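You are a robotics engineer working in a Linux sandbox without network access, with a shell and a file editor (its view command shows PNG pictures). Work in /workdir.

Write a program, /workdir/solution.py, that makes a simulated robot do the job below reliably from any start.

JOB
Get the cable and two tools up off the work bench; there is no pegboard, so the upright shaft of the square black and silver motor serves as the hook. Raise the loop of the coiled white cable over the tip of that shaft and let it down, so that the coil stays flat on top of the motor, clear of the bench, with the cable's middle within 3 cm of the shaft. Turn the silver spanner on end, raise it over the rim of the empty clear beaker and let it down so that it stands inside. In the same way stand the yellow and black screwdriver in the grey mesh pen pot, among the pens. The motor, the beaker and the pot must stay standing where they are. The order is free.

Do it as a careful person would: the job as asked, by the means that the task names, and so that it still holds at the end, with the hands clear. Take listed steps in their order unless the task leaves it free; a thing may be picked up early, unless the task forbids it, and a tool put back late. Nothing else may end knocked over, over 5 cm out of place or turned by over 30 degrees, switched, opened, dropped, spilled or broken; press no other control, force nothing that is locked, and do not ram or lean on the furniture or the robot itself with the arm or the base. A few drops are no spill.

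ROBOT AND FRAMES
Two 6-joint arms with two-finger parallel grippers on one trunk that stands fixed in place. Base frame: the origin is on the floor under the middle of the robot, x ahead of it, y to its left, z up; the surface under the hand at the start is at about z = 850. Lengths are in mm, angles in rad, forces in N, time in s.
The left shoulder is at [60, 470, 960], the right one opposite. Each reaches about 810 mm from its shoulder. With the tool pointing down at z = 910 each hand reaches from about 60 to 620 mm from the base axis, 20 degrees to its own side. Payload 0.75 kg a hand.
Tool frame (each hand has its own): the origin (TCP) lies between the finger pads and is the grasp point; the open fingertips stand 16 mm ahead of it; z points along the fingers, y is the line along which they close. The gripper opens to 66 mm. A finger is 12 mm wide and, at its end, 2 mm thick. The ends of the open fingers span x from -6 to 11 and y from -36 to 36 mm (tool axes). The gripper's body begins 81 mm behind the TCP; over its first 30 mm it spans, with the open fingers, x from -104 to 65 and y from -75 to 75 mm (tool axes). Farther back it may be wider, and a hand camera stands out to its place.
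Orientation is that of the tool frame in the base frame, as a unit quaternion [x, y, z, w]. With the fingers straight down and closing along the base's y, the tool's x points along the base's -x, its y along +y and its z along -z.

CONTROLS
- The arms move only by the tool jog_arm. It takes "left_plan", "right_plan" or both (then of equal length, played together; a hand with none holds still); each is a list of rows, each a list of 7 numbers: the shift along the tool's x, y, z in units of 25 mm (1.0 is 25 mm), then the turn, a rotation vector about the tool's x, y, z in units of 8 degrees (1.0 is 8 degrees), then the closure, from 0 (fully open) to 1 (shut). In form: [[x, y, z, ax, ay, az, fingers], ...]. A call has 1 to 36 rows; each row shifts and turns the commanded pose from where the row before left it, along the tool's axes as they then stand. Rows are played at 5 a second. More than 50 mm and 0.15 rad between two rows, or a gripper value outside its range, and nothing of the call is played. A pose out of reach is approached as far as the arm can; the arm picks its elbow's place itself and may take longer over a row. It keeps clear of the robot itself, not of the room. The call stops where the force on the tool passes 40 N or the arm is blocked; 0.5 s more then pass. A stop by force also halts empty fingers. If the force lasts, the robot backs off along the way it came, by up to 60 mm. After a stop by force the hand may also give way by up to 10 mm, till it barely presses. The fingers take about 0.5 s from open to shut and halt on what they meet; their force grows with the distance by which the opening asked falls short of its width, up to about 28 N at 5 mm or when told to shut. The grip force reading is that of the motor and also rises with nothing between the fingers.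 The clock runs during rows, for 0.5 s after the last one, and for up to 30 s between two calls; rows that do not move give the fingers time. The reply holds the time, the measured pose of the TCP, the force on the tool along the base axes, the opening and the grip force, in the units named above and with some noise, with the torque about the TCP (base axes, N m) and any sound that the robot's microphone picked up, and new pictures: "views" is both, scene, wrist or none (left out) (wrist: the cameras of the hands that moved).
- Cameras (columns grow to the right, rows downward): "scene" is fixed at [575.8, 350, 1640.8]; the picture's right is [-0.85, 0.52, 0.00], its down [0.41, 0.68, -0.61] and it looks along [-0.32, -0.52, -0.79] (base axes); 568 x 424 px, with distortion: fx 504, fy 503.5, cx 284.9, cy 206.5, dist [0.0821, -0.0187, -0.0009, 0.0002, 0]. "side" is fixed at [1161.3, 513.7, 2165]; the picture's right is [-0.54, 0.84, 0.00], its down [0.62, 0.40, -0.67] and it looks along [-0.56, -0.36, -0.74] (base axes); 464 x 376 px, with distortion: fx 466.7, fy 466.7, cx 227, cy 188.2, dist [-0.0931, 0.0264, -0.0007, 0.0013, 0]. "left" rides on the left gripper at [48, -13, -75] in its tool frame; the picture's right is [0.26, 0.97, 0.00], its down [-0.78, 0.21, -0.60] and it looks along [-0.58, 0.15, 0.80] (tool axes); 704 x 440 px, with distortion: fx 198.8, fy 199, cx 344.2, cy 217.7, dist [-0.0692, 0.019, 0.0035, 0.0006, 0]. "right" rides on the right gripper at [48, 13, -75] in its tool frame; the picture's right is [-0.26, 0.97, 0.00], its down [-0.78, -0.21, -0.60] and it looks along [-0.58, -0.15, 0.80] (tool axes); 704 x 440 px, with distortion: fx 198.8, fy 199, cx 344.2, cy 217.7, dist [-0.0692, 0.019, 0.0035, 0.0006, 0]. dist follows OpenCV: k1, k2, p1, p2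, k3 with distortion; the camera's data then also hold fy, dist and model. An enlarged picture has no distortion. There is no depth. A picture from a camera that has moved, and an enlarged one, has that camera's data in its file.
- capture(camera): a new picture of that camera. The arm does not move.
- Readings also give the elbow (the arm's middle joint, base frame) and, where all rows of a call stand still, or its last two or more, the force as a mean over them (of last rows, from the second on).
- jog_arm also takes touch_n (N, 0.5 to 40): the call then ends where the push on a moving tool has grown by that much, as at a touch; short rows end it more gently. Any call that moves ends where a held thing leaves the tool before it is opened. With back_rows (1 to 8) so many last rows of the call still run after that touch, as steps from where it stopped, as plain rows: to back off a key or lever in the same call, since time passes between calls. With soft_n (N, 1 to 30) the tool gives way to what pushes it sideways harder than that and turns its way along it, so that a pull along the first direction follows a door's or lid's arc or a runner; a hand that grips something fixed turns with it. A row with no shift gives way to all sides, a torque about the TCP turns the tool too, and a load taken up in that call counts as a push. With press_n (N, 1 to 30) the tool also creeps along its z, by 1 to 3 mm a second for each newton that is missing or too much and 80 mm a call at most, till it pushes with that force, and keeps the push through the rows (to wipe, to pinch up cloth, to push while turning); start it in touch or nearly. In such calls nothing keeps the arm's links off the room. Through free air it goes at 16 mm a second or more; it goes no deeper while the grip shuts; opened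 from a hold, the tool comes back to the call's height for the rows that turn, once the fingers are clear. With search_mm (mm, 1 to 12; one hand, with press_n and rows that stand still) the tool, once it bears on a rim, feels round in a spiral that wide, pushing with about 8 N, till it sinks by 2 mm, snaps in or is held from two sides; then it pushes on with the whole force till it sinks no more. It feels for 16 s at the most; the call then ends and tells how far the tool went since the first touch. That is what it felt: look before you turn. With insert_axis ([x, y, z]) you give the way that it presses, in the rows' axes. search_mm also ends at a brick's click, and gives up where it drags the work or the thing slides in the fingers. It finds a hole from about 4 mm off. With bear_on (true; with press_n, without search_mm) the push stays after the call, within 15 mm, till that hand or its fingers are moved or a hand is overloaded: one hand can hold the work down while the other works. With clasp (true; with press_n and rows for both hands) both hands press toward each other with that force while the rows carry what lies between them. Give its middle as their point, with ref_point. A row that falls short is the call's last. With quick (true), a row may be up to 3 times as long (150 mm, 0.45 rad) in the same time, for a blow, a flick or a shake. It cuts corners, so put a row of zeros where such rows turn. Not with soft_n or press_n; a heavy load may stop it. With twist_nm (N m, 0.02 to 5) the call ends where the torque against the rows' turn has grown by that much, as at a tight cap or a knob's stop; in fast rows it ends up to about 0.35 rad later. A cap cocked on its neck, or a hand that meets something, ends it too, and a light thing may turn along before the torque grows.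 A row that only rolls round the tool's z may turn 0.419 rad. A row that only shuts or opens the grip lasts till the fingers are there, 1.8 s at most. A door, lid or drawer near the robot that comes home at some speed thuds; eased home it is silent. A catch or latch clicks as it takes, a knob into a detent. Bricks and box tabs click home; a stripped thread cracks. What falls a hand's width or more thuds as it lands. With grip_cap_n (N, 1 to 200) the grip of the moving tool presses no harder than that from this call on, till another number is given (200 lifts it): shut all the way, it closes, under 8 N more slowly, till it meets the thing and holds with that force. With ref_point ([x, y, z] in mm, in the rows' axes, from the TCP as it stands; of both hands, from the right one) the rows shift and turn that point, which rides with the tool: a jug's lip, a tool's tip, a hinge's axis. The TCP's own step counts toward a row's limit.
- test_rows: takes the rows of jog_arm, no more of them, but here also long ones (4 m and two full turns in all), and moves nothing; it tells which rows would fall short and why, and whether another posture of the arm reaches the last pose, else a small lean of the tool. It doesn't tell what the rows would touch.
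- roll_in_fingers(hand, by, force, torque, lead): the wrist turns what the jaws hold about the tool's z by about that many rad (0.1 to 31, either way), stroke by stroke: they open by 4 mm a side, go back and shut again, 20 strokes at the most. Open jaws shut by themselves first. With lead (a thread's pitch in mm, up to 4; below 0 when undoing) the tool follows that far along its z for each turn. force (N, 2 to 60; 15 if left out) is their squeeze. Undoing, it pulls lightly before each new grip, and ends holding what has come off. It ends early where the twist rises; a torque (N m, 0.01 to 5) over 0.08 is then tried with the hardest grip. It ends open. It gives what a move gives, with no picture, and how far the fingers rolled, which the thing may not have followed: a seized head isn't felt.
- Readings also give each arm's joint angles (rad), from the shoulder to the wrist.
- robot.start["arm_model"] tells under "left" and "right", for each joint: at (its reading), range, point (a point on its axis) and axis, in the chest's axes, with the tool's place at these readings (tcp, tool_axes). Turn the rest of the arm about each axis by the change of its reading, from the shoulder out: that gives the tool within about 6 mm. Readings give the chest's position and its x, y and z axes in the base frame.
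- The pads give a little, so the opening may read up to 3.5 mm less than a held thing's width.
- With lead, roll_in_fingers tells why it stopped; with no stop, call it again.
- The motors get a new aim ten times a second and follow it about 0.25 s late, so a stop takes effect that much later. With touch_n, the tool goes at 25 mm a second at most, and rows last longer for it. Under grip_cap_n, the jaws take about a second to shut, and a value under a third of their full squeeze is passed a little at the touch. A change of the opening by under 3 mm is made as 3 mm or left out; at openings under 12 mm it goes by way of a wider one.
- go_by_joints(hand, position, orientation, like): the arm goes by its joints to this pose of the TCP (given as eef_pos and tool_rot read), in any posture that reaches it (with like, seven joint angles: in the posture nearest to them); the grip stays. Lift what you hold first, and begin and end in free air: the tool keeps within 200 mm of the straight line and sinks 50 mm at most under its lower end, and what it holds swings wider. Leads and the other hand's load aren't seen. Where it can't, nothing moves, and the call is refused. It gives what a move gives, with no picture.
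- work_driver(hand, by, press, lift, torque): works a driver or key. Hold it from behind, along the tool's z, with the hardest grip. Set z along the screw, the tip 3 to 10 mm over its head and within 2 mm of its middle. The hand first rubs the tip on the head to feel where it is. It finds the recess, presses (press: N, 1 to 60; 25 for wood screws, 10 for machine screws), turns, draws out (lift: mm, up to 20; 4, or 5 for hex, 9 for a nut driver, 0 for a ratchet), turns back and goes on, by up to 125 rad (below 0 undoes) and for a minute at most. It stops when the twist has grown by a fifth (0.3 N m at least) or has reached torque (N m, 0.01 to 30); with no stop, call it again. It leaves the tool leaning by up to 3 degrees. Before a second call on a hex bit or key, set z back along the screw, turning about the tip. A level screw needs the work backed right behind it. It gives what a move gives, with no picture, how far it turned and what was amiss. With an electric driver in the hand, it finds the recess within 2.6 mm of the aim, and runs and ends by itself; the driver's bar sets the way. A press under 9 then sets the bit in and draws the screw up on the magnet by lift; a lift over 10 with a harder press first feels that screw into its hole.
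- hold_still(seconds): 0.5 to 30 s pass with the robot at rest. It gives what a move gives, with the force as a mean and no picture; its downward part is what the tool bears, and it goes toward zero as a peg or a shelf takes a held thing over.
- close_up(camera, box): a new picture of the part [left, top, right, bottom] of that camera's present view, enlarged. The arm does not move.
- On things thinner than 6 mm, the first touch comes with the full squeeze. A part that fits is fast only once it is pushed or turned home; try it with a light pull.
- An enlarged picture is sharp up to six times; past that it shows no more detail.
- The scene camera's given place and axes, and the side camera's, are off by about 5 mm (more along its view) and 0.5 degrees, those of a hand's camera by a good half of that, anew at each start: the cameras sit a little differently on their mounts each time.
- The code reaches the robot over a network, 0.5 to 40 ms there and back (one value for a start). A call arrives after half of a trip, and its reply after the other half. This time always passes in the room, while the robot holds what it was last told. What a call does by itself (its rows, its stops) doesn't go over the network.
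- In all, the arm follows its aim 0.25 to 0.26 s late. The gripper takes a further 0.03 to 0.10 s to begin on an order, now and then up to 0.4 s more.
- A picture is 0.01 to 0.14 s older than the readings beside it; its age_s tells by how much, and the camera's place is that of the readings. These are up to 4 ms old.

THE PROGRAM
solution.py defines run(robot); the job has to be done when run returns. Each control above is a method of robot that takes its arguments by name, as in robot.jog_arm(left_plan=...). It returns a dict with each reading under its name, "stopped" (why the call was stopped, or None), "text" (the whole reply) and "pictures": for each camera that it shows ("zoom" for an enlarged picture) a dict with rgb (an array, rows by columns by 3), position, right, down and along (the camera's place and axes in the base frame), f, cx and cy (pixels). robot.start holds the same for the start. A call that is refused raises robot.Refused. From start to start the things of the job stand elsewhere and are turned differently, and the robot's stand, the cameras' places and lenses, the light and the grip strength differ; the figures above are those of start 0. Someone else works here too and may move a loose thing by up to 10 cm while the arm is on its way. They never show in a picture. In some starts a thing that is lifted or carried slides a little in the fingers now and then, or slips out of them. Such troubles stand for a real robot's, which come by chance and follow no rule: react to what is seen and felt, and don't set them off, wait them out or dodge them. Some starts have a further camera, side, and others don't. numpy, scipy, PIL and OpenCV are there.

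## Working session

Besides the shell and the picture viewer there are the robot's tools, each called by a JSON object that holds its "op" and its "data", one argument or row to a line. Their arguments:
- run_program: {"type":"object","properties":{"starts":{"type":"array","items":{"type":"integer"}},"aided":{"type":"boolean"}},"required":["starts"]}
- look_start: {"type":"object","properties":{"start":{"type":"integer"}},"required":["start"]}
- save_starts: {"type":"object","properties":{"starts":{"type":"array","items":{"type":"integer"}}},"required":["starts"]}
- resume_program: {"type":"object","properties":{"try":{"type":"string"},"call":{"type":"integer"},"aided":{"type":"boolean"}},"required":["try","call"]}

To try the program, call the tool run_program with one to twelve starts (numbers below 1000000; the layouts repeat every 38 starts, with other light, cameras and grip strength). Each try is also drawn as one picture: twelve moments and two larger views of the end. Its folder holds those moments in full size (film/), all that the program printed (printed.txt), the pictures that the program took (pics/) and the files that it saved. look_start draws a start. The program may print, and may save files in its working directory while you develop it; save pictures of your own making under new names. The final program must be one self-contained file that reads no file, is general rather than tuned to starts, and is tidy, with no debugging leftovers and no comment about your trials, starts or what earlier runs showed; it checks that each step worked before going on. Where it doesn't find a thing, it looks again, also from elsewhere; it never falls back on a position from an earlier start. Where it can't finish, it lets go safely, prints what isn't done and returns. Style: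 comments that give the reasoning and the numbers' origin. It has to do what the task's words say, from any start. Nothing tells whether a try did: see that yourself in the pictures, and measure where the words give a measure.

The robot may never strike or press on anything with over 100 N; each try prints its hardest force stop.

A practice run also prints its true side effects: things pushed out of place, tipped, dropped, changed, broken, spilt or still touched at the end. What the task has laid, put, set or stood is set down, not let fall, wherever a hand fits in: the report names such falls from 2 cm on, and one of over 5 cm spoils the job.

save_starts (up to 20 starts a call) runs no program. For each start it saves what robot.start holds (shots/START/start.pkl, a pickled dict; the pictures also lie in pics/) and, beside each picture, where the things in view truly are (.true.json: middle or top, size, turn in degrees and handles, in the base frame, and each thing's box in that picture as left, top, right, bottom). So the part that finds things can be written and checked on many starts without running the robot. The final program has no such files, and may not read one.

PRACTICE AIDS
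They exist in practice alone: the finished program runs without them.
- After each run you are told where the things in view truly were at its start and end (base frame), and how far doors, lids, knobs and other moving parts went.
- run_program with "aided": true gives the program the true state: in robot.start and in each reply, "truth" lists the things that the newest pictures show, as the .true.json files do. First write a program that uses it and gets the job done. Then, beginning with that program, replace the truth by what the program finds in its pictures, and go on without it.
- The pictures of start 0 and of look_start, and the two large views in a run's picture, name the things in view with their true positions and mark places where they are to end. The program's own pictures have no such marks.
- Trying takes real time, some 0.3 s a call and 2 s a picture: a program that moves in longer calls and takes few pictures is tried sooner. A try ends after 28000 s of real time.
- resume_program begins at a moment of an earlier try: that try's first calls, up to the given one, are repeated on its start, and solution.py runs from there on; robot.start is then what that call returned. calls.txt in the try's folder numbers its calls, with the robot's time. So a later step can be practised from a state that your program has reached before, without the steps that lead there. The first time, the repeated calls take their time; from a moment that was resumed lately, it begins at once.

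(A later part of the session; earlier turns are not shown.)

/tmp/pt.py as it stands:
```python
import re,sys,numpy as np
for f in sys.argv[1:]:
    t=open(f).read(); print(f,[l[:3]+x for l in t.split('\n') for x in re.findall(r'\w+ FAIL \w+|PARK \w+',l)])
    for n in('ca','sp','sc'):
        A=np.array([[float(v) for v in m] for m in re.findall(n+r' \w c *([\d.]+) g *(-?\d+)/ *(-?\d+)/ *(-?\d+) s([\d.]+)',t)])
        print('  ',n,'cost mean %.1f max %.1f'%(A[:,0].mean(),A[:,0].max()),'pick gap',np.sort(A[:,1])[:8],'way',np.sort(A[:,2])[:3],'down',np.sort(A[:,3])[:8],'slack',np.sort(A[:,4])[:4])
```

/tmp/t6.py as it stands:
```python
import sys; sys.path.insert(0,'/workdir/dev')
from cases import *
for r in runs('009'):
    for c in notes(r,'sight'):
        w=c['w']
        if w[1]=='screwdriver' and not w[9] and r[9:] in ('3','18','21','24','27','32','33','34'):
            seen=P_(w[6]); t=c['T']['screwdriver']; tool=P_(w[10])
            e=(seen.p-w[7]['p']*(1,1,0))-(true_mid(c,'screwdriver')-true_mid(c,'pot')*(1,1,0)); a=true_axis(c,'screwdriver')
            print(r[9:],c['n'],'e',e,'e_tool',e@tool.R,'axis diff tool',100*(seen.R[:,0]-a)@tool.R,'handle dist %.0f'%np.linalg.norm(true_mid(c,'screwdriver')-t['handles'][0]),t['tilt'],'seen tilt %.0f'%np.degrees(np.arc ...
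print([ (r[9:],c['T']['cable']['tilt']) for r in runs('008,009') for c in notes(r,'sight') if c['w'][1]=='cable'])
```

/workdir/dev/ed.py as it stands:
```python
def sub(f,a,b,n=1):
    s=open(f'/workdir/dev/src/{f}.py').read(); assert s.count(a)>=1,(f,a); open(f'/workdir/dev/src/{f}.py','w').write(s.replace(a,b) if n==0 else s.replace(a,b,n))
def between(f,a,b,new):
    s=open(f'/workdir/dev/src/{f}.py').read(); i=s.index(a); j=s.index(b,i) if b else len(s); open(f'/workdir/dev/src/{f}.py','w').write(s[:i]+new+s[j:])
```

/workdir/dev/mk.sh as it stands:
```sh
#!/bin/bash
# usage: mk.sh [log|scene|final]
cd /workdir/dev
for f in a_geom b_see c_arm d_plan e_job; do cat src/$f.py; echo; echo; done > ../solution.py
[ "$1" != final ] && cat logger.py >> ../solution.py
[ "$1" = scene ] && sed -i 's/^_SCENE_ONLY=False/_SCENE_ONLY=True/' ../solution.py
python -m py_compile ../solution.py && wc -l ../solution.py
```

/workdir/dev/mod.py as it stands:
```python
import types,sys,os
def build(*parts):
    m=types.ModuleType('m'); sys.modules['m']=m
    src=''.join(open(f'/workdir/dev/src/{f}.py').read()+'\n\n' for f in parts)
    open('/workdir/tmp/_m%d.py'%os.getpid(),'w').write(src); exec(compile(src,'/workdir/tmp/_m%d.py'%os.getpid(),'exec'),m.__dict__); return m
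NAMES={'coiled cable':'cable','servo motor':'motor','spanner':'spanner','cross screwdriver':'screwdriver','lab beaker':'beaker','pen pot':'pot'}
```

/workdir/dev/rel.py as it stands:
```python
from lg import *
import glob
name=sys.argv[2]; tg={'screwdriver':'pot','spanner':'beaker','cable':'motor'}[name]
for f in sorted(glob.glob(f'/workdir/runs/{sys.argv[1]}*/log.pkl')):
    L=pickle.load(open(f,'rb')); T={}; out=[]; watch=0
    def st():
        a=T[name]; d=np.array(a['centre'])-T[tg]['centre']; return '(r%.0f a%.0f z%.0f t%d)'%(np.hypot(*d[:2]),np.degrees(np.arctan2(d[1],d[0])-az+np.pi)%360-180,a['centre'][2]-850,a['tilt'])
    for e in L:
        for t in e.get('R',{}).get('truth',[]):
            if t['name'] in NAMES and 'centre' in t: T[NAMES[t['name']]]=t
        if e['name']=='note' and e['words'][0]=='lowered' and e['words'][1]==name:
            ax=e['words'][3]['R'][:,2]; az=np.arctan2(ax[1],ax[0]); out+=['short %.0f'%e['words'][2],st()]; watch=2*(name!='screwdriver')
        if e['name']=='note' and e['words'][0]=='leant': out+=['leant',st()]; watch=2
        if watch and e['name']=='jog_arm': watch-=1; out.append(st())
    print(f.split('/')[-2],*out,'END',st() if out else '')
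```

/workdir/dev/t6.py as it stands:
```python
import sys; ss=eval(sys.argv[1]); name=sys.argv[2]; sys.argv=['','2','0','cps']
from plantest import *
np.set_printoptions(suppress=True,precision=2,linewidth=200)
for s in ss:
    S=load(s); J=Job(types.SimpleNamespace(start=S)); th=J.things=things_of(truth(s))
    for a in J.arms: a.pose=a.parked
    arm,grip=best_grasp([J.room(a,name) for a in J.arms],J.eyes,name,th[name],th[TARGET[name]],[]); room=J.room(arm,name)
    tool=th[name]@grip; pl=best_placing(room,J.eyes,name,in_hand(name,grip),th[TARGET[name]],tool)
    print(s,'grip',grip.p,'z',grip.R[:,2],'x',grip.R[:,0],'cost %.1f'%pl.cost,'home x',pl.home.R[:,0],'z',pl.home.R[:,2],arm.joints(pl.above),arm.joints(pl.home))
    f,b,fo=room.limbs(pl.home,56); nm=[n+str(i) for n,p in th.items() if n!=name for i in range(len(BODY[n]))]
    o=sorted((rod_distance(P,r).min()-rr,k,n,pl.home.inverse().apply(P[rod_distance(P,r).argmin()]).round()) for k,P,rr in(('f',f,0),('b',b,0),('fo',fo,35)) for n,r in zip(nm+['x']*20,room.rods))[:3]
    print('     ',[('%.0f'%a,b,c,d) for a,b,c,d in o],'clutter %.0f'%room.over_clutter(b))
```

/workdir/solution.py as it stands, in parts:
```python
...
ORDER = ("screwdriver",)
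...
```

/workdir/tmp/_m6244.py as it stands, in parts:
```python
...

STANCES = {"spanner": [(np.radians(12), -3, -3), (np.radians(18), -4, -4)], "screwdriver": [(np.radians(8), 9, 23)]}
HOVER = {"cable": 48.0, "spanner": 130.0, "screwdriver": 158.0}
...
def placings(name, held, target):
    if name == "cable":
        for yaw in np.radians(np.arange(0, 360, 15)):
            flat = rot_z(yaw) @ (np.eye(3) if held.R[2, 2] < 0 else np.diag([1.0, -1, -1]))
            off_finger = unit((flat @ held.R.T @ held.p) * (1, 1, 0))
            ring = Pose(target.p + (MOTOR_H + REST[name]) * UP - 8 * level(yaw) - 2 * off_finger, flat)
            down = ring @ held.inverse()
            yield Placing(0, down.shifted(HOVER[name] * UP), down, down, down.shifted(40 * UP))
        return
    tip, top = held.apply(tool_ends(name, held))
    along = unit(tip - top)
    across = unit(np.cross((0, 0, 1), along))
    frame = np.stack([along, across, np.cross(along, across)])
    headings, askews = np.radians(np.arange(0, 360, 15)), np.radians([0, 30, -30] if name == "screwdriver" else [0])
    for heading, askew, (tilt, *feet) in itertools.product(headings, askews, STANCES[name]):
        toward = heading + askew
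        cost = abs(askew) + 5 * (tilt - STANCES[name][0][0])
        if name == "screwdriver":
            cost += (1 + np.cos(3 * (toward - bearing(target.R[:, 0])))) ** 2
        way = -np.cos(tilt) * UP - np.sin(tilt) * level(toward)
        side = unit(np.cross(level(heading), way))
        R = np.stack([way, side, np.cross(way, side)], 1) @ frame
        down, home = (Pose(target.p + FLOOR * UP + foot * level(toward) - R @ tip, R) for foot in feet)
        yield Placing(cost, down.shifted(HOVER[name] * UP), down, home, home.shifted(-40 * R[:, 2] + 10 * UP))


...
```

```bash
cd /workdir/dev; python - <<'E'
from ed import *
sub('d_plan','''"screwdriver": [(np.radians(8), 9, 23)]}''','''"screwdriver": [(np.radians(5.5), 12, 26)]}''')
sub('d_plan','''np.radians([0, 30, -30] if name == "screwdriver" else [0])''','''np.radians([0, 30, -30, 180, 150, -150] if name == "screwdriver" else [0])''')
sub('d_plan','''cost = abs(askew) + 5''','''cost = abs(np.sin(askew)) + 5''')
E
python t6.py '(4,6,11,25,37,15,0)' screwdriver; time python plantest.py 2 'range(38)' cps > /tmp/p2; python /tmp/pt.py /tmp/p2; cut -d'|' -f3 /tmp/p2 | cut -c1-27 | paste - - - - - -
```

```text
4 grip [-71.  -0.   1.] z [ 0.  0. -1.] x [1. 0. 0.] cost 1.5 home x [ 0.   -0.02 -1.  ] z [ 0.26 -0.97  0.02] [-0.64  0.57  1.   -1.59  0.67  1.58] [-0.62  0.67  1.36 -2.09  0.82  2.25]
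      [('23', 'f', 'pot1', array([ 12., -31.,   3.])), ('26', 'f', 'pot3', array([ 7., 30., 16.])), ('64', 'f', 'pot0', array([ 21.,  28., -24.]))] clutter 30
6 grip [-57.   0.   1.] z [ 0.  0. -1.] x [-1.  0. -0.] cost 4.2 home x [ 0.01 -0.05  1.  ] z [0.97 0.26 0.  ] [-1.42  0.52  1.11  1.57  1.68  1.55] [-1.44  0.72  1.32  1.51  1.69  1.15]
      [('15', 'f', 'pot1', array([-10., -34.,   3.])), ('15', 'f', 'pot2', array([-5., 28., 16.])), ('43', 'b', 'cable0', array([-104.,   22.,  -99.]))] clutter 172
11 grip [-71.  -0.   1.] z [ 0.  0. -1.] x [1. 0. 0.] cost 0.9 home x [ 0.02 -0.   -1.  ] z [ 0.97 -0.26  0.02] [-0.97  0.03  1.79  1.88  0.75 -1.97] [-1.    0.26  2.09  2.24  1.03 -2.55]
      [('24', 'f', 'pot3', array([12., 34.,  3.])), ('25', 'f', 'pot1', array([ 12., -34.,   3.])), ('64', 'f', 'pot0', array([ 21.,  28., -24.]))] clutter 100
25 grip [-71.    -1.14   6.49] z [ 0.    0.17 -0.98] x [1. 0. 0.] cost 0.9 home x [ 0.01 -0.02 -1.  ] z [ 0.87 -0.5   0.02] [-1.01  0.43  1.23  1.77  0.5  -1.81] [-1.03  0.56  1.57  2.35  0.75 -2.51]
      [('26', 'f', 'pot1', array([  7., -30.,  16.])), ('26', 'f', 'pot3', array([ 7., 30., 16.])), ('65', 'f', 'pot0', array([ 17.,  28., -10.]))] clutter 66
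37 grip [-71.  -0.   1.] z [ 0.  0. -1.] x [1. 0. 0.] cost 1.6 home x [ 0.01 -0.01 -1.  ] z [ 0.87 -0.5   0.02] [-0.98 -0.    1.84  2.09  0.53 -2.15] [-1.    0.23  2.14  2.53  0.91 -2.73]
      [('22', 'f', 'pot1', array([ 12., -31.,   3.])), ('27', 'f', 'pot3', array([ 7., 30., 16.])), ('64', 'f', 'pot0', array([ 21.,  28., -24.]))] clutter 68
15 grip [-71.  -0.   1.] z [ 0.  0. -1.] x [1. 0. 0.] cost 1.0 home x [ 0.02 -0.   -1.  ] z [ 0.97 -0.26  0.02] [-1.14  0.53  1.07  1.61  0.88 -1.62] [-1.16  0.65  1.41  1.94  1.   -2.17]
      [('24', 'f', 'pot1', array([12., 34.,  3.])), ('26', 'f', 'pot2', array([  7., -30.,  16.])), ('64', 'f', 'pot0', array([ 21.,  28., -24.]))] clutter 124
0 grip [-66.56   3.83  11.77] z [-0.34 -0.29 -0.89] x [ 0.94 -0.11 -0.33] cost 1.7 home x [ 0.35 -0.07 -0.93] z [ 0.9  -0.24  0.36] [-1.09  0.1   1.98  2.31  1.18 -2.35] [-1.12  0.45  2.14  2.36  1.56 -2.71]
      [('21', 'f', 'pot1', array([ 12., -28.,   3.])), ('35', 'f', 'pot3', array([ 7., 30., 16.])), ('54', 'f', 'pot0', array([ 26., -28., -37.]))] clutter 39
/tmp/p2 []
   ca cost mean 1.1 max 2.9 pick gap [23. 23. 24. 24. 26. 26. 28. 28.] way [21. 26. 28.] down [0. 0. 0. 0. 0. 0. 0. 0.] slack [0.2  0.22 0.28 0.31]
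   sp cost mean 1.3 max 3.1 pick gap [14. 15. 17. 17. 17. 17. 17. 17.] way [32. 32. 32.] down [17. 17. 17. 17. 17. 21. 21. 21.] slack [0.27 0.3  0.37 0.39]
   sc cost mean 1.3 max 4.1 pick gap [ 8. 11. 12. 12. 12. 12. 14. 15.] way [30. 31. 31.] down [14. 19. 19. 21. 21. 21. 21. 21.] slack [0.27 0.3  0.31 0.32]
 sc l c 1.7 g24/32/21 s0.34	 sc l c 0.7 g31/34/26 s0.39	 sc l c 1.3 g17/34/23 s0.69	 sc l c 2.0 g20/30/21 s0.33	 sc l c 1.5 g16/33/22 s0.45	 sc l c 2.4 g17/34/19 s0.36
 sc l c 4.1 g17/32/14 s0.27	 sc l c 0.9 g24/33/25 s0.41	 sc l c 0.6 g21/33/25 s0.42	 sc l c 0.8 g29/33/25 s0.49	 sc l c 2.0 g12/31/21 s0.34	 sc l c 0.9 g12/34/24 s0.50
 sc l c 0.8 g29/34/25 s0.46	 sc l c 1.3 g34/34/25 s0.38	 sc l c 1.3 g44/33/22 s0.53	 sc l c 1.0 g17/34/23 s0.52	 sc l c 1.3 g33/32/23 s0.54	 sc l c 0.9 g11/34/23 s0.42
 sc l c 1.0 g15/34/25 s0.39	 sc l c 1.2 g30/34/26 s0.51	 sc l c 1.4 g41/33/22 s0.71	 sc l c 0.6 g14/33/27 s0.48	 sc l c 1.2 g12/32/21 s0.53	 sc l c 1.9 g12/32/21 s0.43
 sc l c 0.6 g17/34/25 s0.56	 sc l c 0.9 g18/34/26 s0.30	 sc l c 1.1 g24/31/23 s0.53	 sc l c 0.5 g22/33/27 s0.50	 sc l c 1.5 g31/34/26 s0.31	 sc l c 2.1 g32/32/19 s0.45
 sc l c 1.2 g34/34/25 s0.71	 sc l c 0.8 g 8/33/26 s0.53	 sc l c 1.9 g17/32/21 s0.47	 sc l c 1.3 g32/34/25 s0.54		 sc l c 1.4 g24/33/23 s0.36
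 sc l c 0.7 g21/33/26 s0.50	 sc l c 1.7 g15/33/22 s0.32				
real	1m13.923s
user	2m25.348s
sys	0m0.114s
```

```bash
cd /workdir/dev; cat > only.sh <<'E'
#!/bin/bash
# usage: only.sh '("screwdriver",)' [log|scene]
cd /workdir/dev; ./mk.sh ${2:-log}; sed -i "s/^ORDER = .*/ORDER = $1/" ../solution.py; grep -n '^ORDER' ../solution.py
E
chmod +x only.sh; ./only.sh '("screwdriver",)'
```

```text
1321 ../solution.py
880:ORDER = ("screwdriver",)
```

{"op": "run_program", "data": {
  "starts": [4,6,0,11,15,25,31,37],
  "aided": true
}}

```text
start 4: the program ran to its end; ended at 120 s after 60 calls; force stops 0; side effects: none; picture: runs/013_start4/film.png
truly, at the start (base frame, mm): coiled cable middle [321.0, -82.0, 857.0], turned -90.0 degrees; servo motor middle [416.0, -63.0, 897.0], turned -176.0 degrees; spanner middle [367.0, -288.0, 854.0], turned -128.0 degrees; beaker top [497.0, -345.0, 854.0], turned -72.0 degrees; cross screwdriver middle [420.0, 138.0, 865.0], turned -141.0 degrees; pen pot top [531.0, -54.0, 854.0], turned 98.0 degrees; ballpoint pen middle [505.0, -43.0, 924.0], turned 98.0 degrees; ballpoint pen middle [535.0, -82.0, 924.0], turned 98.0 degrees; ballpoint pen middle [553.0, -37.0, 924.0], turned 98.0 degrees; pen pot middle [531.0, -54.0, 899.0], turned 98.0 degrees; wooden ball middle [567.0, 49.0, 879.0], turned -90.0 degrees; blue ball middle [567.0, 125.0, 882.0], turned -90.0 degrees; lab beaker middle [496.0, -343.0, 897.0], turned -72.0 degrees; red ball middle [567.0, 201.0, 884.0], turned -90.0 degrees; ball tray middle [605.0, 125.0, 863.0], turned -90.0 degrees; turntable switch middle [572.0, -280.0, 905.0], turned to -25.0 degrees (shut -25.0, open 25.0)
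truly, at the end (base frame, mm): coiled cable middle [321.0, -82.0, 857.0], turned -90.0 degrees; servo motor middle [416.0, -63.0, 897.0], turned -176.0 degrees; spanner middle [367.0, -288.0, 854.0], turned -128.0 degrees; beaker top [497.0, -345.0, 854.0], turned -72.0 degrees; cross screwdriver middle [516.0, -20.0, 949.0], turned -64.0 degrees; pen pot top [531.0, -54.0, 854.0], turned 98.0 degrees; jar lid middle [340.0, 580.0, 949.0], turned -90.0 degrees; bead jar middle [340.0, 580.0, 901.0], turned -90.0 degrees; lab beaker middle [496.0, -343.0, 897.0], turned -72.0 degrees; hex key middle [375.0, -550.0, 853.0], turned -90.0 degrees; turntable switch middle [572.0, -280.0, 905.0], turned to -25.0 degrees (shut -25.0, open 25.0); chequered calibration board middle [470.0, 580.0, 913.0], turned -90.0 degrees; ballpoint pen middle [510.0, -57.0, 921.0], turned 105.0 degrees
truly, parts that move: turntable switch turns from -25 (shut) to 25 (open) degrees: -25 at the start, -25 to -25 on the way, -25 at the end; speed dial turns from -50 (shut) to 50 (open) degrees: -50 at the start, -50 to -50 on the way, -50 at the end; bench scale tare button slides from 0 (shut) to 2 (open) mm: -0 at the start, -0 to -0 on the way, -0 at the end; grey bench drawer slides from 0 (shut) to 330 (open) mm: 0 at the start, 0 to 0 on the way, 0 at the end; roll timer switch turns from -25 (shut) to 25 (open) degrees: -25 at the start, -25 to -25 on the way, -25 at the end; reset button slides from 0 (shut) to 4 (open) mm: -0 at the start, -0 to -0 on the way, -0 at the end
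Not done: the cable is not at the motor.
Not done: the spanner is not at the beaker.
The screwdriver is in its place at the pot.

start 6: the program ran to its end; ended at 116 s after 49 calls; force stops 0; side effects: none; picture: runs/013_start6/film.png
truly, at the start (base frame, mm): coiled cable middle [252.0, -47.0, 857.0], turned -90.0 degrees; servo motor middle [425.0, -121.0, 897.0], turned -48.0 degrees; spanner middle [276.0, -224.0, 854.0], turned 84.0 degrees; beaker top [402.0, -278.0, 854.0], turned -3.0 degrees; cross screwdriver middle [305.0, 217.0, 865.0], turned 110.0 degrees; pen pot top [346.0, 45.0, 854.0], turned 92.0 degrees; ballpoint pen middle [322.0, 59.0, 924.0], turned 91.0 degrees; ballpoint pen middle [347.0, 17.0, 924.0], turned 92.0 degrees; ballpoint pen middle [370.0, 60.0, 924.0], turned 92.0 degrees; pen pot middle [346.0, 45.0, 899.0], turned 92.0 degrees; lab beaker middle [400.0, -278.0, 897.0], turned -3.0 degrees; wooden ball middle [470.0, 99.0, 879.0], turned -90.0 degrees; blue ball middle [470.0, 175.0, 882.0], turned -90.0 degrees; turntable switch middle [522.0, -230.0, 905.0], turned to -25.0 degrees (shut -25.0, open 25.0); ball tray middle [508.0, 175.0, 863.0], turned -90.0 degrees; red ball middle [470.0, 251.0, 884.0], turned -90.0 degrees
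truly, at the end (base frame, mm): coiled cable middle [252.0, -47.0, 857.0], turned -90.0 degrees; servo motor middle [425.0, -121.0, 897.0], turned -48.0 degrees; spanner middle [276.0, -224.0, 854.0], turned 84.0 degrees; beaker top [402.0, -278.0, 854.0], turned -3.0 degrees; cross screwdriver middle [311.0, 24.0, 949.0], turned 11.0 degrees; pen pot top [344.0, 43.0, 854.0], turned 93.0 degrees; lab beaker middle [400.0, -278.0, 897.0], turned -3.0 degrees; ballpoint pen middle [319.0, 56.0, 924.0], turned 93.0 degrees; hex key middle [278.0, -500.0, 853.0], turned -90.0 degrees; ballpoint pen middle [366.0, 61.0, 924.0], turned 91.0 degrees; red ball middle [470.0, 251.0, 884.0], turned -90.0 degrees; ballpoint pen middle [362.0, 31.0, 918.0], turned 105.0 degrees; pen pot middle [344.0, 43.0, 899.0], turned 93.0 degrees; jar lid middle [290.0, 630.0, 949.0], turned -90.0 degrees; blue ball middle [470.0, 175.0, 882.0], turned -90.0 degrees; turntable switch middle [522.0, -230.0, 905.0], turned to -25.0 degrees (shut -25.0, open 25.0)
truly, parts that move: turntable switch turns from -25 (shut) to 25 (open) degrees: -25 at the start, -25 to -25 on the way, -25 at the end; speed dial turns from -50 (shut) to 50 (open) degrees: -50 at the start, -50 to -50 on the way, -50 at the end
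Not done: the cable is not at the motor.
Not done: the spanner is not at the beaker.
The screwdriver is in its place at the pot.

start 0: the program ran to its end; ended at 106 s after 51 calls; force stops 0; side effects: none; picture: runs/013_start0/film.png
truly, at the start (base frame, mm): coiled cable middle [397.0, -96.0, 857.0], turned -90.0 degrees; servo motor middle [537.0, -62.0, 897.0], turned 23.0 degrees; spanner middle [282.0, -282.0, 854.0], turned -150.0 degrees; cross screwdriver middle [297.0, 136.0, 865.0], turned 136.0 degrees; pen pot top [440.0, 101.0, 854.0], turned -90.0 degrees; ballpoint pen middle [416.0, 87.0, 924.0], turned -90.0 degrees; ballpoint pen middle [440.0, 129.0, 924.0], turned -90.0 degrees; ballpoint pen middle [464.0, 87.0, 924.0], turned -90.0 degrees; pen pot middle [440.0, 101.0, 899.0], turned -90.0 degrees; turntable switch middle [522.0, -230.0, 905.0], turned to -25.0 degrees (shut -25.0, open 25.0); lab beaker middle [520.0, -164.0, 897.0], turned 48.0 degrees; wooden ball middle [552.0, 130.0, 879.0], turned -90.0 degrees; blue ball middle [552.0, 206.0, 882.0], turned -90.0 degrees; speed dial middle [528.0, -380.0, 910.0], turned to -50.0 degrees (shut -50.0, open 50.0); reset button middle [630.0, -115.0, 899.0], slid to -0.0 (shut 0.0, open 4.0); hex key middle [360.0, -469.0, 853.0], turned -90.0 degrees
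truly, at the end (base frame, mm): coiled cable middle [397.0, -96.0, 857.0], turned -90.0 degrees; servo motor middle [537.0, -62.0, 897.0], turned 23.0 degrees; spanner middle [282.0, -282.0, 854.0], turned -150.0 degrees; beaker top [521.0, -163.0, 854.0], turned 48.0 degrees; cross screwdriver middle [400.0, 112.0, 952.0], turned 4.0 degrees; pen pot top [437.0, 102.0, 854.0], turned -91.0 degrees; ballpoint pen middle [437.0, 131.0, 924.0], turned -91.0 degrees; hex key middle [360.0, -469.0, 853.0], turned -90.0 degrees; ballpoint pen middle [413.0, 88.0, 924.0], turned -90.0 degrees; jar lid middle [290.0, 630.0, 949.0], turned -90.0 degrees; pen pot middle [436.0, 102.0, 899.0], turned -91.0 degrees; ballpoint pen middle [460.0, 88.0, 924.0], turned -91.0 degrees; turntable switch middle [522.0, -230.0, 905.0], turned to -25.0 degrees (shut -25.0, open 25.0); speed dial middle [528.0, -380.0, 910.0], turned to -50.0 degrees (shut -50.0, open 50.0); bead jar middle [290.0, 630.0, 901.0], turned -90.0 degrees; lab beaker middle [520.0, -164.0, 897.0], turned 48.0 degrees
truly, parts that move: turntable switch turns from -25 (shut) to 25 (open) degrees: -25 at the start, -25 to -25 on the way, -25 at the end; speed dial turns from -50 (shut) to 50 (open) degrees: -50 at the start, -50 to -50 on the way, -50 at the end; reset button slides from 0 (shut) to 4 (open) mm: -0 at the start, -0 to -0 on the way, -0 at the end; roll timer switch turns from -25 (shut) to 25 (open) degrees: -25 at the start, -25 to -25 on the way, -25 at the end; bench scale tare button slides from 0 (shut) to 2 (open) mm: -0 at the start, -0 to -0 on the way, -0 at the end; grey bench drawer slides from 0 (shut) to 330 (open) mm: 0 at the start, 0 to 0 on the way, 0 at the end
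Not done: the cable is not at the motor.
Not done: the spanner is not at the beaker.
The screwdriver is in its place at the pot.

start 11: the program ran to its end; ended at 112 s after 51 calls; force stops 0; side effects: none; picture: runs/013_start11/film.png
truly, at the start (base frame, mm): coiled cable middle [295.0, -26.0, 857.0], turned -90.0 degrees; servo motor middle [520.0, -77.0, 897.0], turned -57.0 degrees; spanner middle [347.0, -155.0, 854.0], turned 176.0 degrees; beaker top [484.0, -232.0, 854.0], turned 13.0 degrees; cross screwdriver middle [406.0, 318.0, 865.0], turned -126.0 degrees; pen pot top [483.0, 114.0, 854.0], turned -74.0 degrees; ballpoint pen middle [464.0, 94.0, 924.0], turned -74.0 degrees; ballpoint pen middle [475.0, 141.0, 924.0], turned -74.0 degrees; lab beaker middle [482.0, -232.0, 897.0], turned 13.0 degrees; pen pot middle [483.0, 114.0, 899.0], turned -74.0 degrees; ballpoint pen middle [510.0, 107.0, 924.0], turned -75.0 degrees; turntable switch middle [572.0, -180.0, 905.0], turned to -25.0 degrees (shut -25.0, open 25.0); speed dial middle [578.0, -330.0, 910.0], turned to -50.0 degrees (shut -50.0, open 50.0); hex key middle [410.0, -422.0, 853.0], turned -90.0 degrees; wooden ball middle [602.0, 177.0, 879.0], turned -90.0 degrees; reset button middle [680.0, -65.0, 899.0], slid to -0.0 (shut 0.0, open 4.0)
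truly, at the end (base frame, mm): coiled cable middle [295.0, -26.0, 857.0], turned -90.0 degrees; servo motor middle [520.0, -77.0, 897.0], turned -57.0 degrees; spanner middle [347.0, -155.0, 854.0], turned 176.0 degrees; beaker top [484.0, -232.0, 854.0], turned 13.0 degrees; cross screwdriver middle [446.0, 125.0, 949.0], turned -29.0 degrees; pen pot top [483.0, 114.0, 854.0], turned -75.0 degrees; hex key middle [410.0, -422.0, 853.0], turned -90.0 degrees; ballpoint pen middle [476.0, 141.0, 924.0], turned -75.0 degrees; lab beaker middle [482.0, -232.0, 897.0], turned 13.0 degrees; ballpoint pen middle [464.0, 93.0, 924.0], turned -74.0 degrees; pen pot middle [483.0, 114.0, 899.0], turned -75.0 degrees; ballpoint pen middle [510.0, 110.0, 924.0], turned -75.0 degrees
truly, parts that move: turntable switch turns from -25 (shut) to 25 (open) degrees: -25 at the start, -25 to -25 on the way, -25 at the end; speed dial turns from -50 (shut) to 50 (open) degrees: -50 at the start, -50 to -50 on the way, -50 at the end; reset button slides from 0 (shut) to 4 (open) mm: -0 at the start, -0 to -0 on the way, -0 at the end; roll timer switch turns from -25 (shut) to 25 (open) degrees: -25 at the start, -25 to -25 on the way, -25 at the end; bench scale tare button slides from 0 (shut) to 2 (open) mm: -0 at the start, -0 to -0 on the way, -0 at the end; grey bench drawer slides from 0 (shut) to 330 (open) mm: 0 at the start, 0 to 0 on the way, 0 at the end
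Not done: the cable is not at the motor.
Not done: the spanner is not at the beaker.
The screwdriver is in its place at the pot.

start 15: the program ran to its end; ended at 108 s after 53 calls; force stops 0; side effects: none; picture: runs/013_start15/film.png
truly, at the start (base frame, mm): coiled cable middle [374.0, -152.0, 857.0], turned -90.0 degrees; servo motor middle [539.0, -179.0, 897.0], turned 19.0 degrees; spanner middle [296.0, -190.0, 854.0], turned 94.0 degrees; beaker top [397.0, -377.0, 854.0], turned 4.0 degrees; cross screwdriver middle [416.0, 258.0, 865.0], turned 168.0 degrees; ballpoint pen middle [480.0, -19.0, 924.0], turned -71.0 degrees; ballpoint pen middle [471.0, -67.0, 924.0], turned -70.0 degrees; lab beaker middle [395.0, -377.0, 897.0], turned 4.0 degrees; pen pot middle [489.0, -46.0, 899.0], turned -71.0 degrees; ballpoint pen middle [516.0, -52.0, 924.0], turned -71.0 degrees; speed dial middle [578.0, -380.0, 910.0], turned to -50.0 degrees (shut -50.0, open 50.0); turntable switch middle [572.0, -230.0, 905.0], turned to -25.0 degrees (shut -25.0, open 25.0); wooden ball middle [602.0, 64.0, 879.0], turned -90.0 degrees; hex key middle [410.0, -535.0, 853.0], turned -90.0 degrees; blue ball middle [602.0, 140.0, 882.0], turned -90.0 degrees; touch meter switch middle [583.0, -522.0, 910.0], turned to 25.0 degrees (shut -25.0, open 25.0)
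truly, at the end (base frame, mm): coiled cable middle [374.0, -152.0, 857.0], turned -90.0 degrees; servo motor middle [539.0, -179.0, 897.0], turned 19.0 degrees; spanner middle [296.0, -190.0, 854.0], turned 94.0 degrees; cross screwdriver middle [454.0, -33.0, 949.0], turned -32.0 degrees; pen pot top [489.0, -46.0, 854.0], turned -71.0 degrees; lab beaker middle [395.0, -377.0, 897.0], turned 4.0 degrees; jar lid middle [340.0, 630.0, 949.0], turned -90.0 degrees; ballpoint pen middle [472.0, -68.0, 924.0], turned -70.0 degrees; hex key middle [410.0, -535.0, 853.0], turned -90.0 degrees; bead jar middle [340.0, 630.0, 901.0], turned -90.0 degrees
truly, parts that move: speed dial turns from -50 (shut) to 50 (open) degrees: -50 at the start, -50 to -50 on the way, -50 at the end; turntable switch turns from -25 (shut) to 25 (open) degrees: -25 at the start, -25 to -25 on the way, -25 at the end; touch meter switch turns from -25 (shut) to 25 (open) degrees: 25 at the start, 25 to 25 on the way, 25 at the end; bench scale tare button slides from 0 (shut) to 2 (open) mm: -0 at the start, -0 to -0 on the way, -0 at the end; grey bench drawer slides from 0 (shut) to 330 (open) mm: 0 at the start, 0 to 0 on the way, 0 at the end; roll timer switch turns from -25 (shut) to 25 (open) degrees: -25 at the start, -25 to -25 on the way, -25 at the end; reset button slides from 0 (shut) to 4 (open) mm: -0 at the start, -0 to -0 on the way, -0 at the end
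Not done: the cable is not at the motor.
Not done: the spanner is not at the beaker.
The screwdriver is in its place at the pot.

start 25: the program ran to its end; ended at 156 s after 80 calls; force stops 1, the hardest at 40 N; side effects: none; picture: runs/013_start25/film.png
truly, at the start (base frame, mm): coiled cable middle [266.0, -166.0, 857.0], turned -90.0 degrees; servo motor middle [367.0, -128.0, 897.0], turned 107.0 degrees; spanner middle [290.0, -353.0, 854.0], turned -152.0 degrees; beaker top [358.0, -223.0, 854.0], turned 102.0 degrees; cross screwdriver middle [345.0, 195.0, 865.0], turned -82.0 degrees; pen pot top [514.0, -52.0, 854.0], turned -92.0 degrees; lab beaker middle [358.0, -225.0, 897.0], turned 102.0 degrees; speed dial middle [528.0, -330.0, 910.0], turned to -50.0 degrees (shut -50.0, open 50.0); turntable switch middle [522.0, -180.0, 905.0], turned to -25.0 degrees (shut -25.0, open 25.0); ballpoint pen middle [489.0, -65.0, 924.0], turned -91.0 degrees; ballpoint pen middle [515.0, -24.0, 924.0], turned -92.0 degrees; pen pot middle [514.0, -52.0, 899.0], turned -92.0 degrees; touch meter switch middle [533.0, -472.0, 910.0], turned to 25.0 degrees (shut -25.0, open 25.0); ballpoint pen middle [538.0, -67.0, 924.0], turned -92.0 degrees; wooden ball middle [552.0, 75.0, 879.0], turned -90.0 degrees; hex key middle [360.0, -524.0, 853.0], turned -90.0 degrees
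truly, at the end (base frame, mm): coiled cable middle [266.0, -166.0, 857.0], turned -90.0 degrees; servo motor middle [367.0, -128.0, 897.0], turned 107.0 degrees; spanner middle [290.0, -353.0, 854.0], turned -152.0 degrees; beaker top [358.0, -223.0, 854.0], turned 102.0 degrees; cross screwdriver middle [478.0, -46.0, 950.0], turned -26.0 degrees; pen pot top [514.0, -52.0, 854.0], turned -92.0 degrees; lab beaker middle [358.0, -225.0, 897.0], turned 102.0 degrees; hex key middle [360.0, -524.0, 853.0], turned -90.0 degrees; speed dial middle [528.0, -330.0, 910.0], turned to -50.0 degrees (shut -50.0, open 50.0); turntable switch middle [522.0, -180.0, 905.0], turned to -25.0 degrees (shut -25.0, open 25.0); jar lid middle [290.0, 680.0, 949.0], turned -90.0 degrees; ballpoint pen middle [490.0, -66.0, 924.0], turned -98.0 degrees; bench scale tare button middle [514.0, 445.0, 869.0], slid to -0.0 (shut 0.0, open 2.0); touch meter switch middle [533.0, -472.0, 910.0], turned to 25.0 degrees (shut -25.0, open 25.0); red ball middle [552.0, 227.0, 884.0], turned -90.0 degrees
truly, parts that move: speed dial turns from -50 (shut) to 50 (open) degrees: -50 at the start, -50 to -50 on the way, -50 at the end; turntable switch turns from -25 (shut) to 25 (open) degrees: -25 at the start, -25 to -25 on the way, -25 at the end; touch meter switch turns from -25 (shut) to 25 (open) degrees: 25 at the start, 25 to 25 on the way, 25 at the end; turntable platter turns from 0 (shut) to 360 (open) degrees: 0 at the start, 0 to 0 on the way, 0 at the end; bench scale tare button slides from 0 (shut) to 2 (open) mm: -0 at the start, -0 to -0 on the way, -0 at the end; reset button slides from 0 (shut) to 4 (open) mm: -0 at the start, -0 to -0 on the way, -0 at the end; roll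 timer switch turns from -25 (shut) to 25 (open) degrees: -25 at the start, -25 to -25 on the way, -25 at the end
Setback: the screwdriver is no longer under the hand.
Not done: the cable is not at the motor.
Not done: the spanner is not at the beaker.
The screwdriver is in its place at the pot.

start 31: the program ran to its end; ended at 98 s after 46 calls; force stops 0; side effects: none; picture: runs/013_start31/film.png
truly, at the start (base frame, mm): coiled cable middle [468.0, -77.0, 857.0], turned -90.0 degrees; servo motor middle [571.0, -23.0, 897.0], turned 131.0 degrees; spanner middle [376.0, -242.0, 854.0], turned 69.0 degrees; beaker top [504.0, -290.0, 854.0], turned 34.0 degrees; cross screwdriver middle [364.0, 247.0, 865.0], turned 136.0 degrees; pen pot top [370.0, 99.0, 854.0], turned 70.0 degrees; ballpoint pen middle [360.0, 73.0, 924.0], turned 70.0 degrees; ballpoint pen middle [352.0, 121.0, 924.0], turned 69.0 degrees; ballpoint pen middle [398.0, 104.0, 924.0], turned 70.0 degrees; pen pot middle [370.0, 99.0, 899.0], turned 70.0 degrees; lab beaker middle [503.0, -291.0, 897.0], turned 34.0 degrees; wooden ball middle [565.0, 99.0, 879.0], turned -90.0 degrees; turntable switch middle [572.0, -230.0, 905.0], turned to -25.0 degrees (shut -25.0, open 25.0); blue ball middle [565.0, 175.0, 882.0], turned -90.0 degrees; red ball middle [565.0, 251.0, 884.0], turned -90.0 degrees; speed dial middle [578.0, -380.0, 910.0], turned to -50.0 degrees (shut -50.0, open 50.0)
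truly, at the end (base frame, mm): coiled cable middle [468.0, -77.0, 857.0], turned -90.0 degrees; servo motor middle [571.0, -23.0, 897.0], turned 131.0 degrees; spanner middle [376.0, -242.0, 854.0], turned 69.0 degrees; beaker top [504.0, -290.0, 854.0], turned 34.0 degrees; cross screwdriver middle [333.0, 90.0, 949.0], turned 0.0 degrees; pen pot top [370.0, 99.0, 854.0], turned 70.0 degrees; ballpoint pen middle [352.0, 121.0, 924.0], turned 69.0 degrees; ballpoint pen middle [361.0, 72.0, 924.0], turned 67.0 degrees; ballpoint pen middle [397.0, 104.0, 924.0], turned 70.0 degrees; pen pot middle [370.0, 99.0, 899.0], turned 70.0 degrees; hex key middle [373.0, -500.0, 853.0], turned -90.0 degrees; lab beaker middle [503.0, -291.0, 897.0], turned 34.0 degrees
truly, parts that move: turntable switch turns from -25 (shut) to 25 (open) degrees: -25 at the start, -25 to -25 on the way, -25 at the end; speed dial turns from -50 (shut) to 50 (open) degrees: -50 at the start, -50 to -50 on the way, -50 at the end; bench scale tare button slides from 0 (shut) to 2 (open) mm: -0 at the start, -0 to -0 on the way, -0 at the end; grey bench drawer slides from 0 (shut) to 330 (open) mm: 0 at the start, 0 to 0 on the way, 0 at the end
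Not done: the cable is not at the motor.
Not done: the spanner is not at the beaker.
The screwdriver is in its place at the pot.

start 37: the program ran to its end; ended at 109 s after 51 calls; force stops 0; side effects: none; picture: runs/013_start37/film.png
truly, at the start (base frame, mm): coiled cable middle [275.0, 3.0, 857.0], turned -90.0 degrees; servo motor middle [355.0, -61.0, 897.0], turned -9.0 degrees; spanner middle [311.0, -213.0, 854.0], turned 170.0 degrees; beaker top [417.0, -374.0, 854.0], turned 1.0 degrees; cross screwdriver middle [311.0, 209.0, 865.0], turned 159.0 degrees; pen pot top [452.0, 67.0, 854.0], turned 142.0 degrees; ballpoint pen middle [426.0, 57.0, 924.0], turned 141.0 degrees; ballpoint pen middle [456.0, 95.0, 924.0], turned 142.0 degrees; ballpoint pen middle [474.0, 49.0, 924.0], turned 142.0 degrees; pen pot middle [452.0, 67.0, 899.0], turned 142.0 degrees; turntable switch middle [522.0, -230.0, 905.0], turned to -25.0 degrees (shut -25.0, open 25.0); lab beaker middle [415.0, -374.0, 897.0], turned 1.0 degrees; speed dial middle [528.0, -380.0, 910.0], turned to -50.0 degrees (shut -50.0, open 50.0); wooden ball middle [586.0, 99.0, 879.0], turned -90.0 degrees; blue ball middle [586.0, 175.0, 882.0], turned -90.0 degrees; red ball middle [586.0, 251.0, 884.0], turned -90.0 degrees
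truly, at the end (base frame, mm): coiled cable middle [275.0, 3.0, 857.0], turned -90.0 degrees; servo motor middle [355.0, -61.0, 897.0], turned -9.0 degrees; spanner middle [311.0, -213.0, 854.0], turned 170.0 degrees; beaker top [417.0, -374.0, 854.0], turned 1.0 degrees; cross screwdriver middle [420.0, 88.0, 949.0], turned -28.0 degrees; pen pot top [452.0, 67.0, 854.0], turned 142.0 degrees; lab beaker middle [415.0, -374.0, 897.0], turned 1.0 degrees; jar lid middle [290.0, 630.0, 949.0], turned -90.0 degrees; hex key middle [394.0, -500.0, 853.0], turned -90.0 degrees; ballpoint pen middle [457.0, 94.0, 924.0], turned 142.0 degrees; ballpoint pen middle [426.0, 56.0, 924.0], turned 141.0 degrees; turntable switch middle [522.0, -230.0, 905.0], turned to -25.0 degrees (shut -25.0, open 25.0); speed dial middle [528.0, -380.0, 910.0], turned to -50.0 degrees (shut -50.0, open 50.0); ballpoint pen middle [449.0, 65.0, 918.0], turned 132.0 degrees; bead jar middle [290.0, 630.0, 901.0], turned -90.0 degrees; pen pot middle [452.0, 67.0, 899.0], turned 142.0 degrees
truly, parts that move: turntable switch turns from -25 (shut) to 25 (open) degrees: -25 at the start, -25 to -25 on the way, -25 at the end; speed dial turns from -50 (shut) to 50 (open) degrees: -50 at the start, -50 to -50 on the way, -50 at the end; reset button slides from 0 (shut) to 4 (open) mm: -0 at the start, -0 to -0 on the way, -0 at the end; bench scale tare button slides from 0 (shut) to 2 (open) mm: -0 at the start, -0 to -0 on the way, -0 at the end; roll timer switch turns from -25 (shut) to 25 (open) degrees: -25 at the start, -25 to -25 on the way, -25 at the end
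Not done: the cable is not at the motor.
Not done: the spanner is not at the beaker.
The screwdriver is in its place at the pot.
```

```bash
cd /workdir/dev; python rel2.py 013; python rel.py 013 screwdriver | cut -c1-200; python lg.py 013_start25 0 80 | grep -n -B6 -A4 'stopped' | cut -c1-200
```

```text
013_start0   tip r10 z 5 rim r32 lean 16 dir   17  ->  tip r10 z 5 rim r32 lean 16 dir   16
013_start11  tip r11 z11 rim r28 lean 12 dir  -14  ->  tip r38 z30 rim r32 lean 46 dir  -11
013_start15  tip r10 z19 rim r25 lean 16 dir  -23  ->  tip r39 z30 rim r30 lean 46 dir   -8
013_start25  tip r34 z22 rim r31 lean  8 dir  -96  ->  tip r 6 z 4 rim r32 lean 18 dir  -10
013_start31  tip r19 z13 rim r33 lean 11 dir  -22  ->  tip r32 z23 rim r32 lean 40 dir  -14
013_start37  tip r 6 z 5 rim r30 lean 15 dir   -3  ->  tip r36 z28 rim r31 lean 44 dir    5
013_start4   tip r 3 z22 rim r24 lean 16 dir    4  ->  tip r33 z25 rim r31 lean 41 dir   -0
013_start6   tip r22 z 4 rim r33 lean  7 dir  -26  ->  tip r37 z25 rim r32 lean 42 dir  -23
013_start0 short 10 (r29 a-173 z104 t97) leant (r37 a179 z102 t101) (r37 a179 z102 t101) (r37 a179 z102 t101) END (r37 a179 z102 t101)
013_start11 short 2 (r24 a-177 z106 t91) leant (r34 a180 z110 t97) (r39 a178 z99 t129) (r39 a178 z99 t129) END (r39 a178 z99 t129)
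013_start15 short -2 (r26 a174 z105 t93) leant (r34 a178 z117 t100) (r37 a175 z99 t129) (r37 a175 z99 t129) END (r37 a175 z99 t129)
013_start25 short -2 (r23 a-157 z105 t88) leant (r34 a-155 z123 t89) (r36 a-159 z100 t103) (r36 a-159 z100 t103) END (r36 a-159 z100 t103)
013_start31 short 0 (r25 a-168 z105 t94) leant (r39 a-176 z113 t96) (r38 a179 z99 t123) (r38 a179 z99 t123) END (r38 a179 z99 t123)
013_start37 short -1 (r22 a178 z105 t93) leant (r35 a177 z103 t100) (r38 a177 z99 t130) (r38 a177 z99 t130) END (r38 a177 z99 t130)
013_start4 short -1 (r27 a-175 z105 t94) leant (r34 a-172 z119 t101) (r37 a-171 z99 t126) (r37 a-171 z99 t126) END (r37 a-171 z99 t126)
013_start6 short 1 (r26 a-151 z105 t93) leant (r37 a-154 z105 t93) (r38 a-168 z104 t97) (r38 a-165 z99 t127) END (r38 a-165 z99 t127)
49-41 t80 l 16 P d0 c0.06 [268.8 262.4 880.6] w 61.9 F [ 1.4 -0.3  7.5] 
50-42 t83 l 13 P d0 c0.06 [269.4 262.  868. ] w 61.9 F [ 1.7 -1.  11.8] 
51-43 t84 l 6 P d0 c0.06 [269.4 262.  867.9] w 61.9 F [ 1.5  0.1 14.8] 
52-     # down screwdriver 0.80 <269 259 866 az-92 el0> <275 254 867 az-92 el1>  TRUE [269 190 863] -91
53-44 capture left
54-     # hover screwdriver 0.50 0.43 <266 188 865 az-92 el0> <264 187 865 az-93 el0> P <275 254 866 az-92 el1>  TRUE [269 190 863] -91
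55:45 t85 l 6 P d0 c1.00 [261.5 262.  867. ] w 28.9 F [-1.3  0.5 -0.9] stopped in row 1 (left hand): the force on the tool passed its limit a
56-46 t87 l 5  d0 c1.00 [262.  261.9 867.3] w 27.4 F [-4.3  3.3 -0.3] 
57-     # shut screwdriver 27.40 <269 255 865 az-93 el0>  TRUE [268 189 863] -88
58-47 t90 l 11  d130 c1.00 [261.1 263.1 987.3] w 27.4 F [  1.7   1.  -11.9] 
59-48 t98 l 36  d336 c1.00 [ 420.2  165.  1387.4] w 27.4 F [ -8.   12.3 -13.3] 
```

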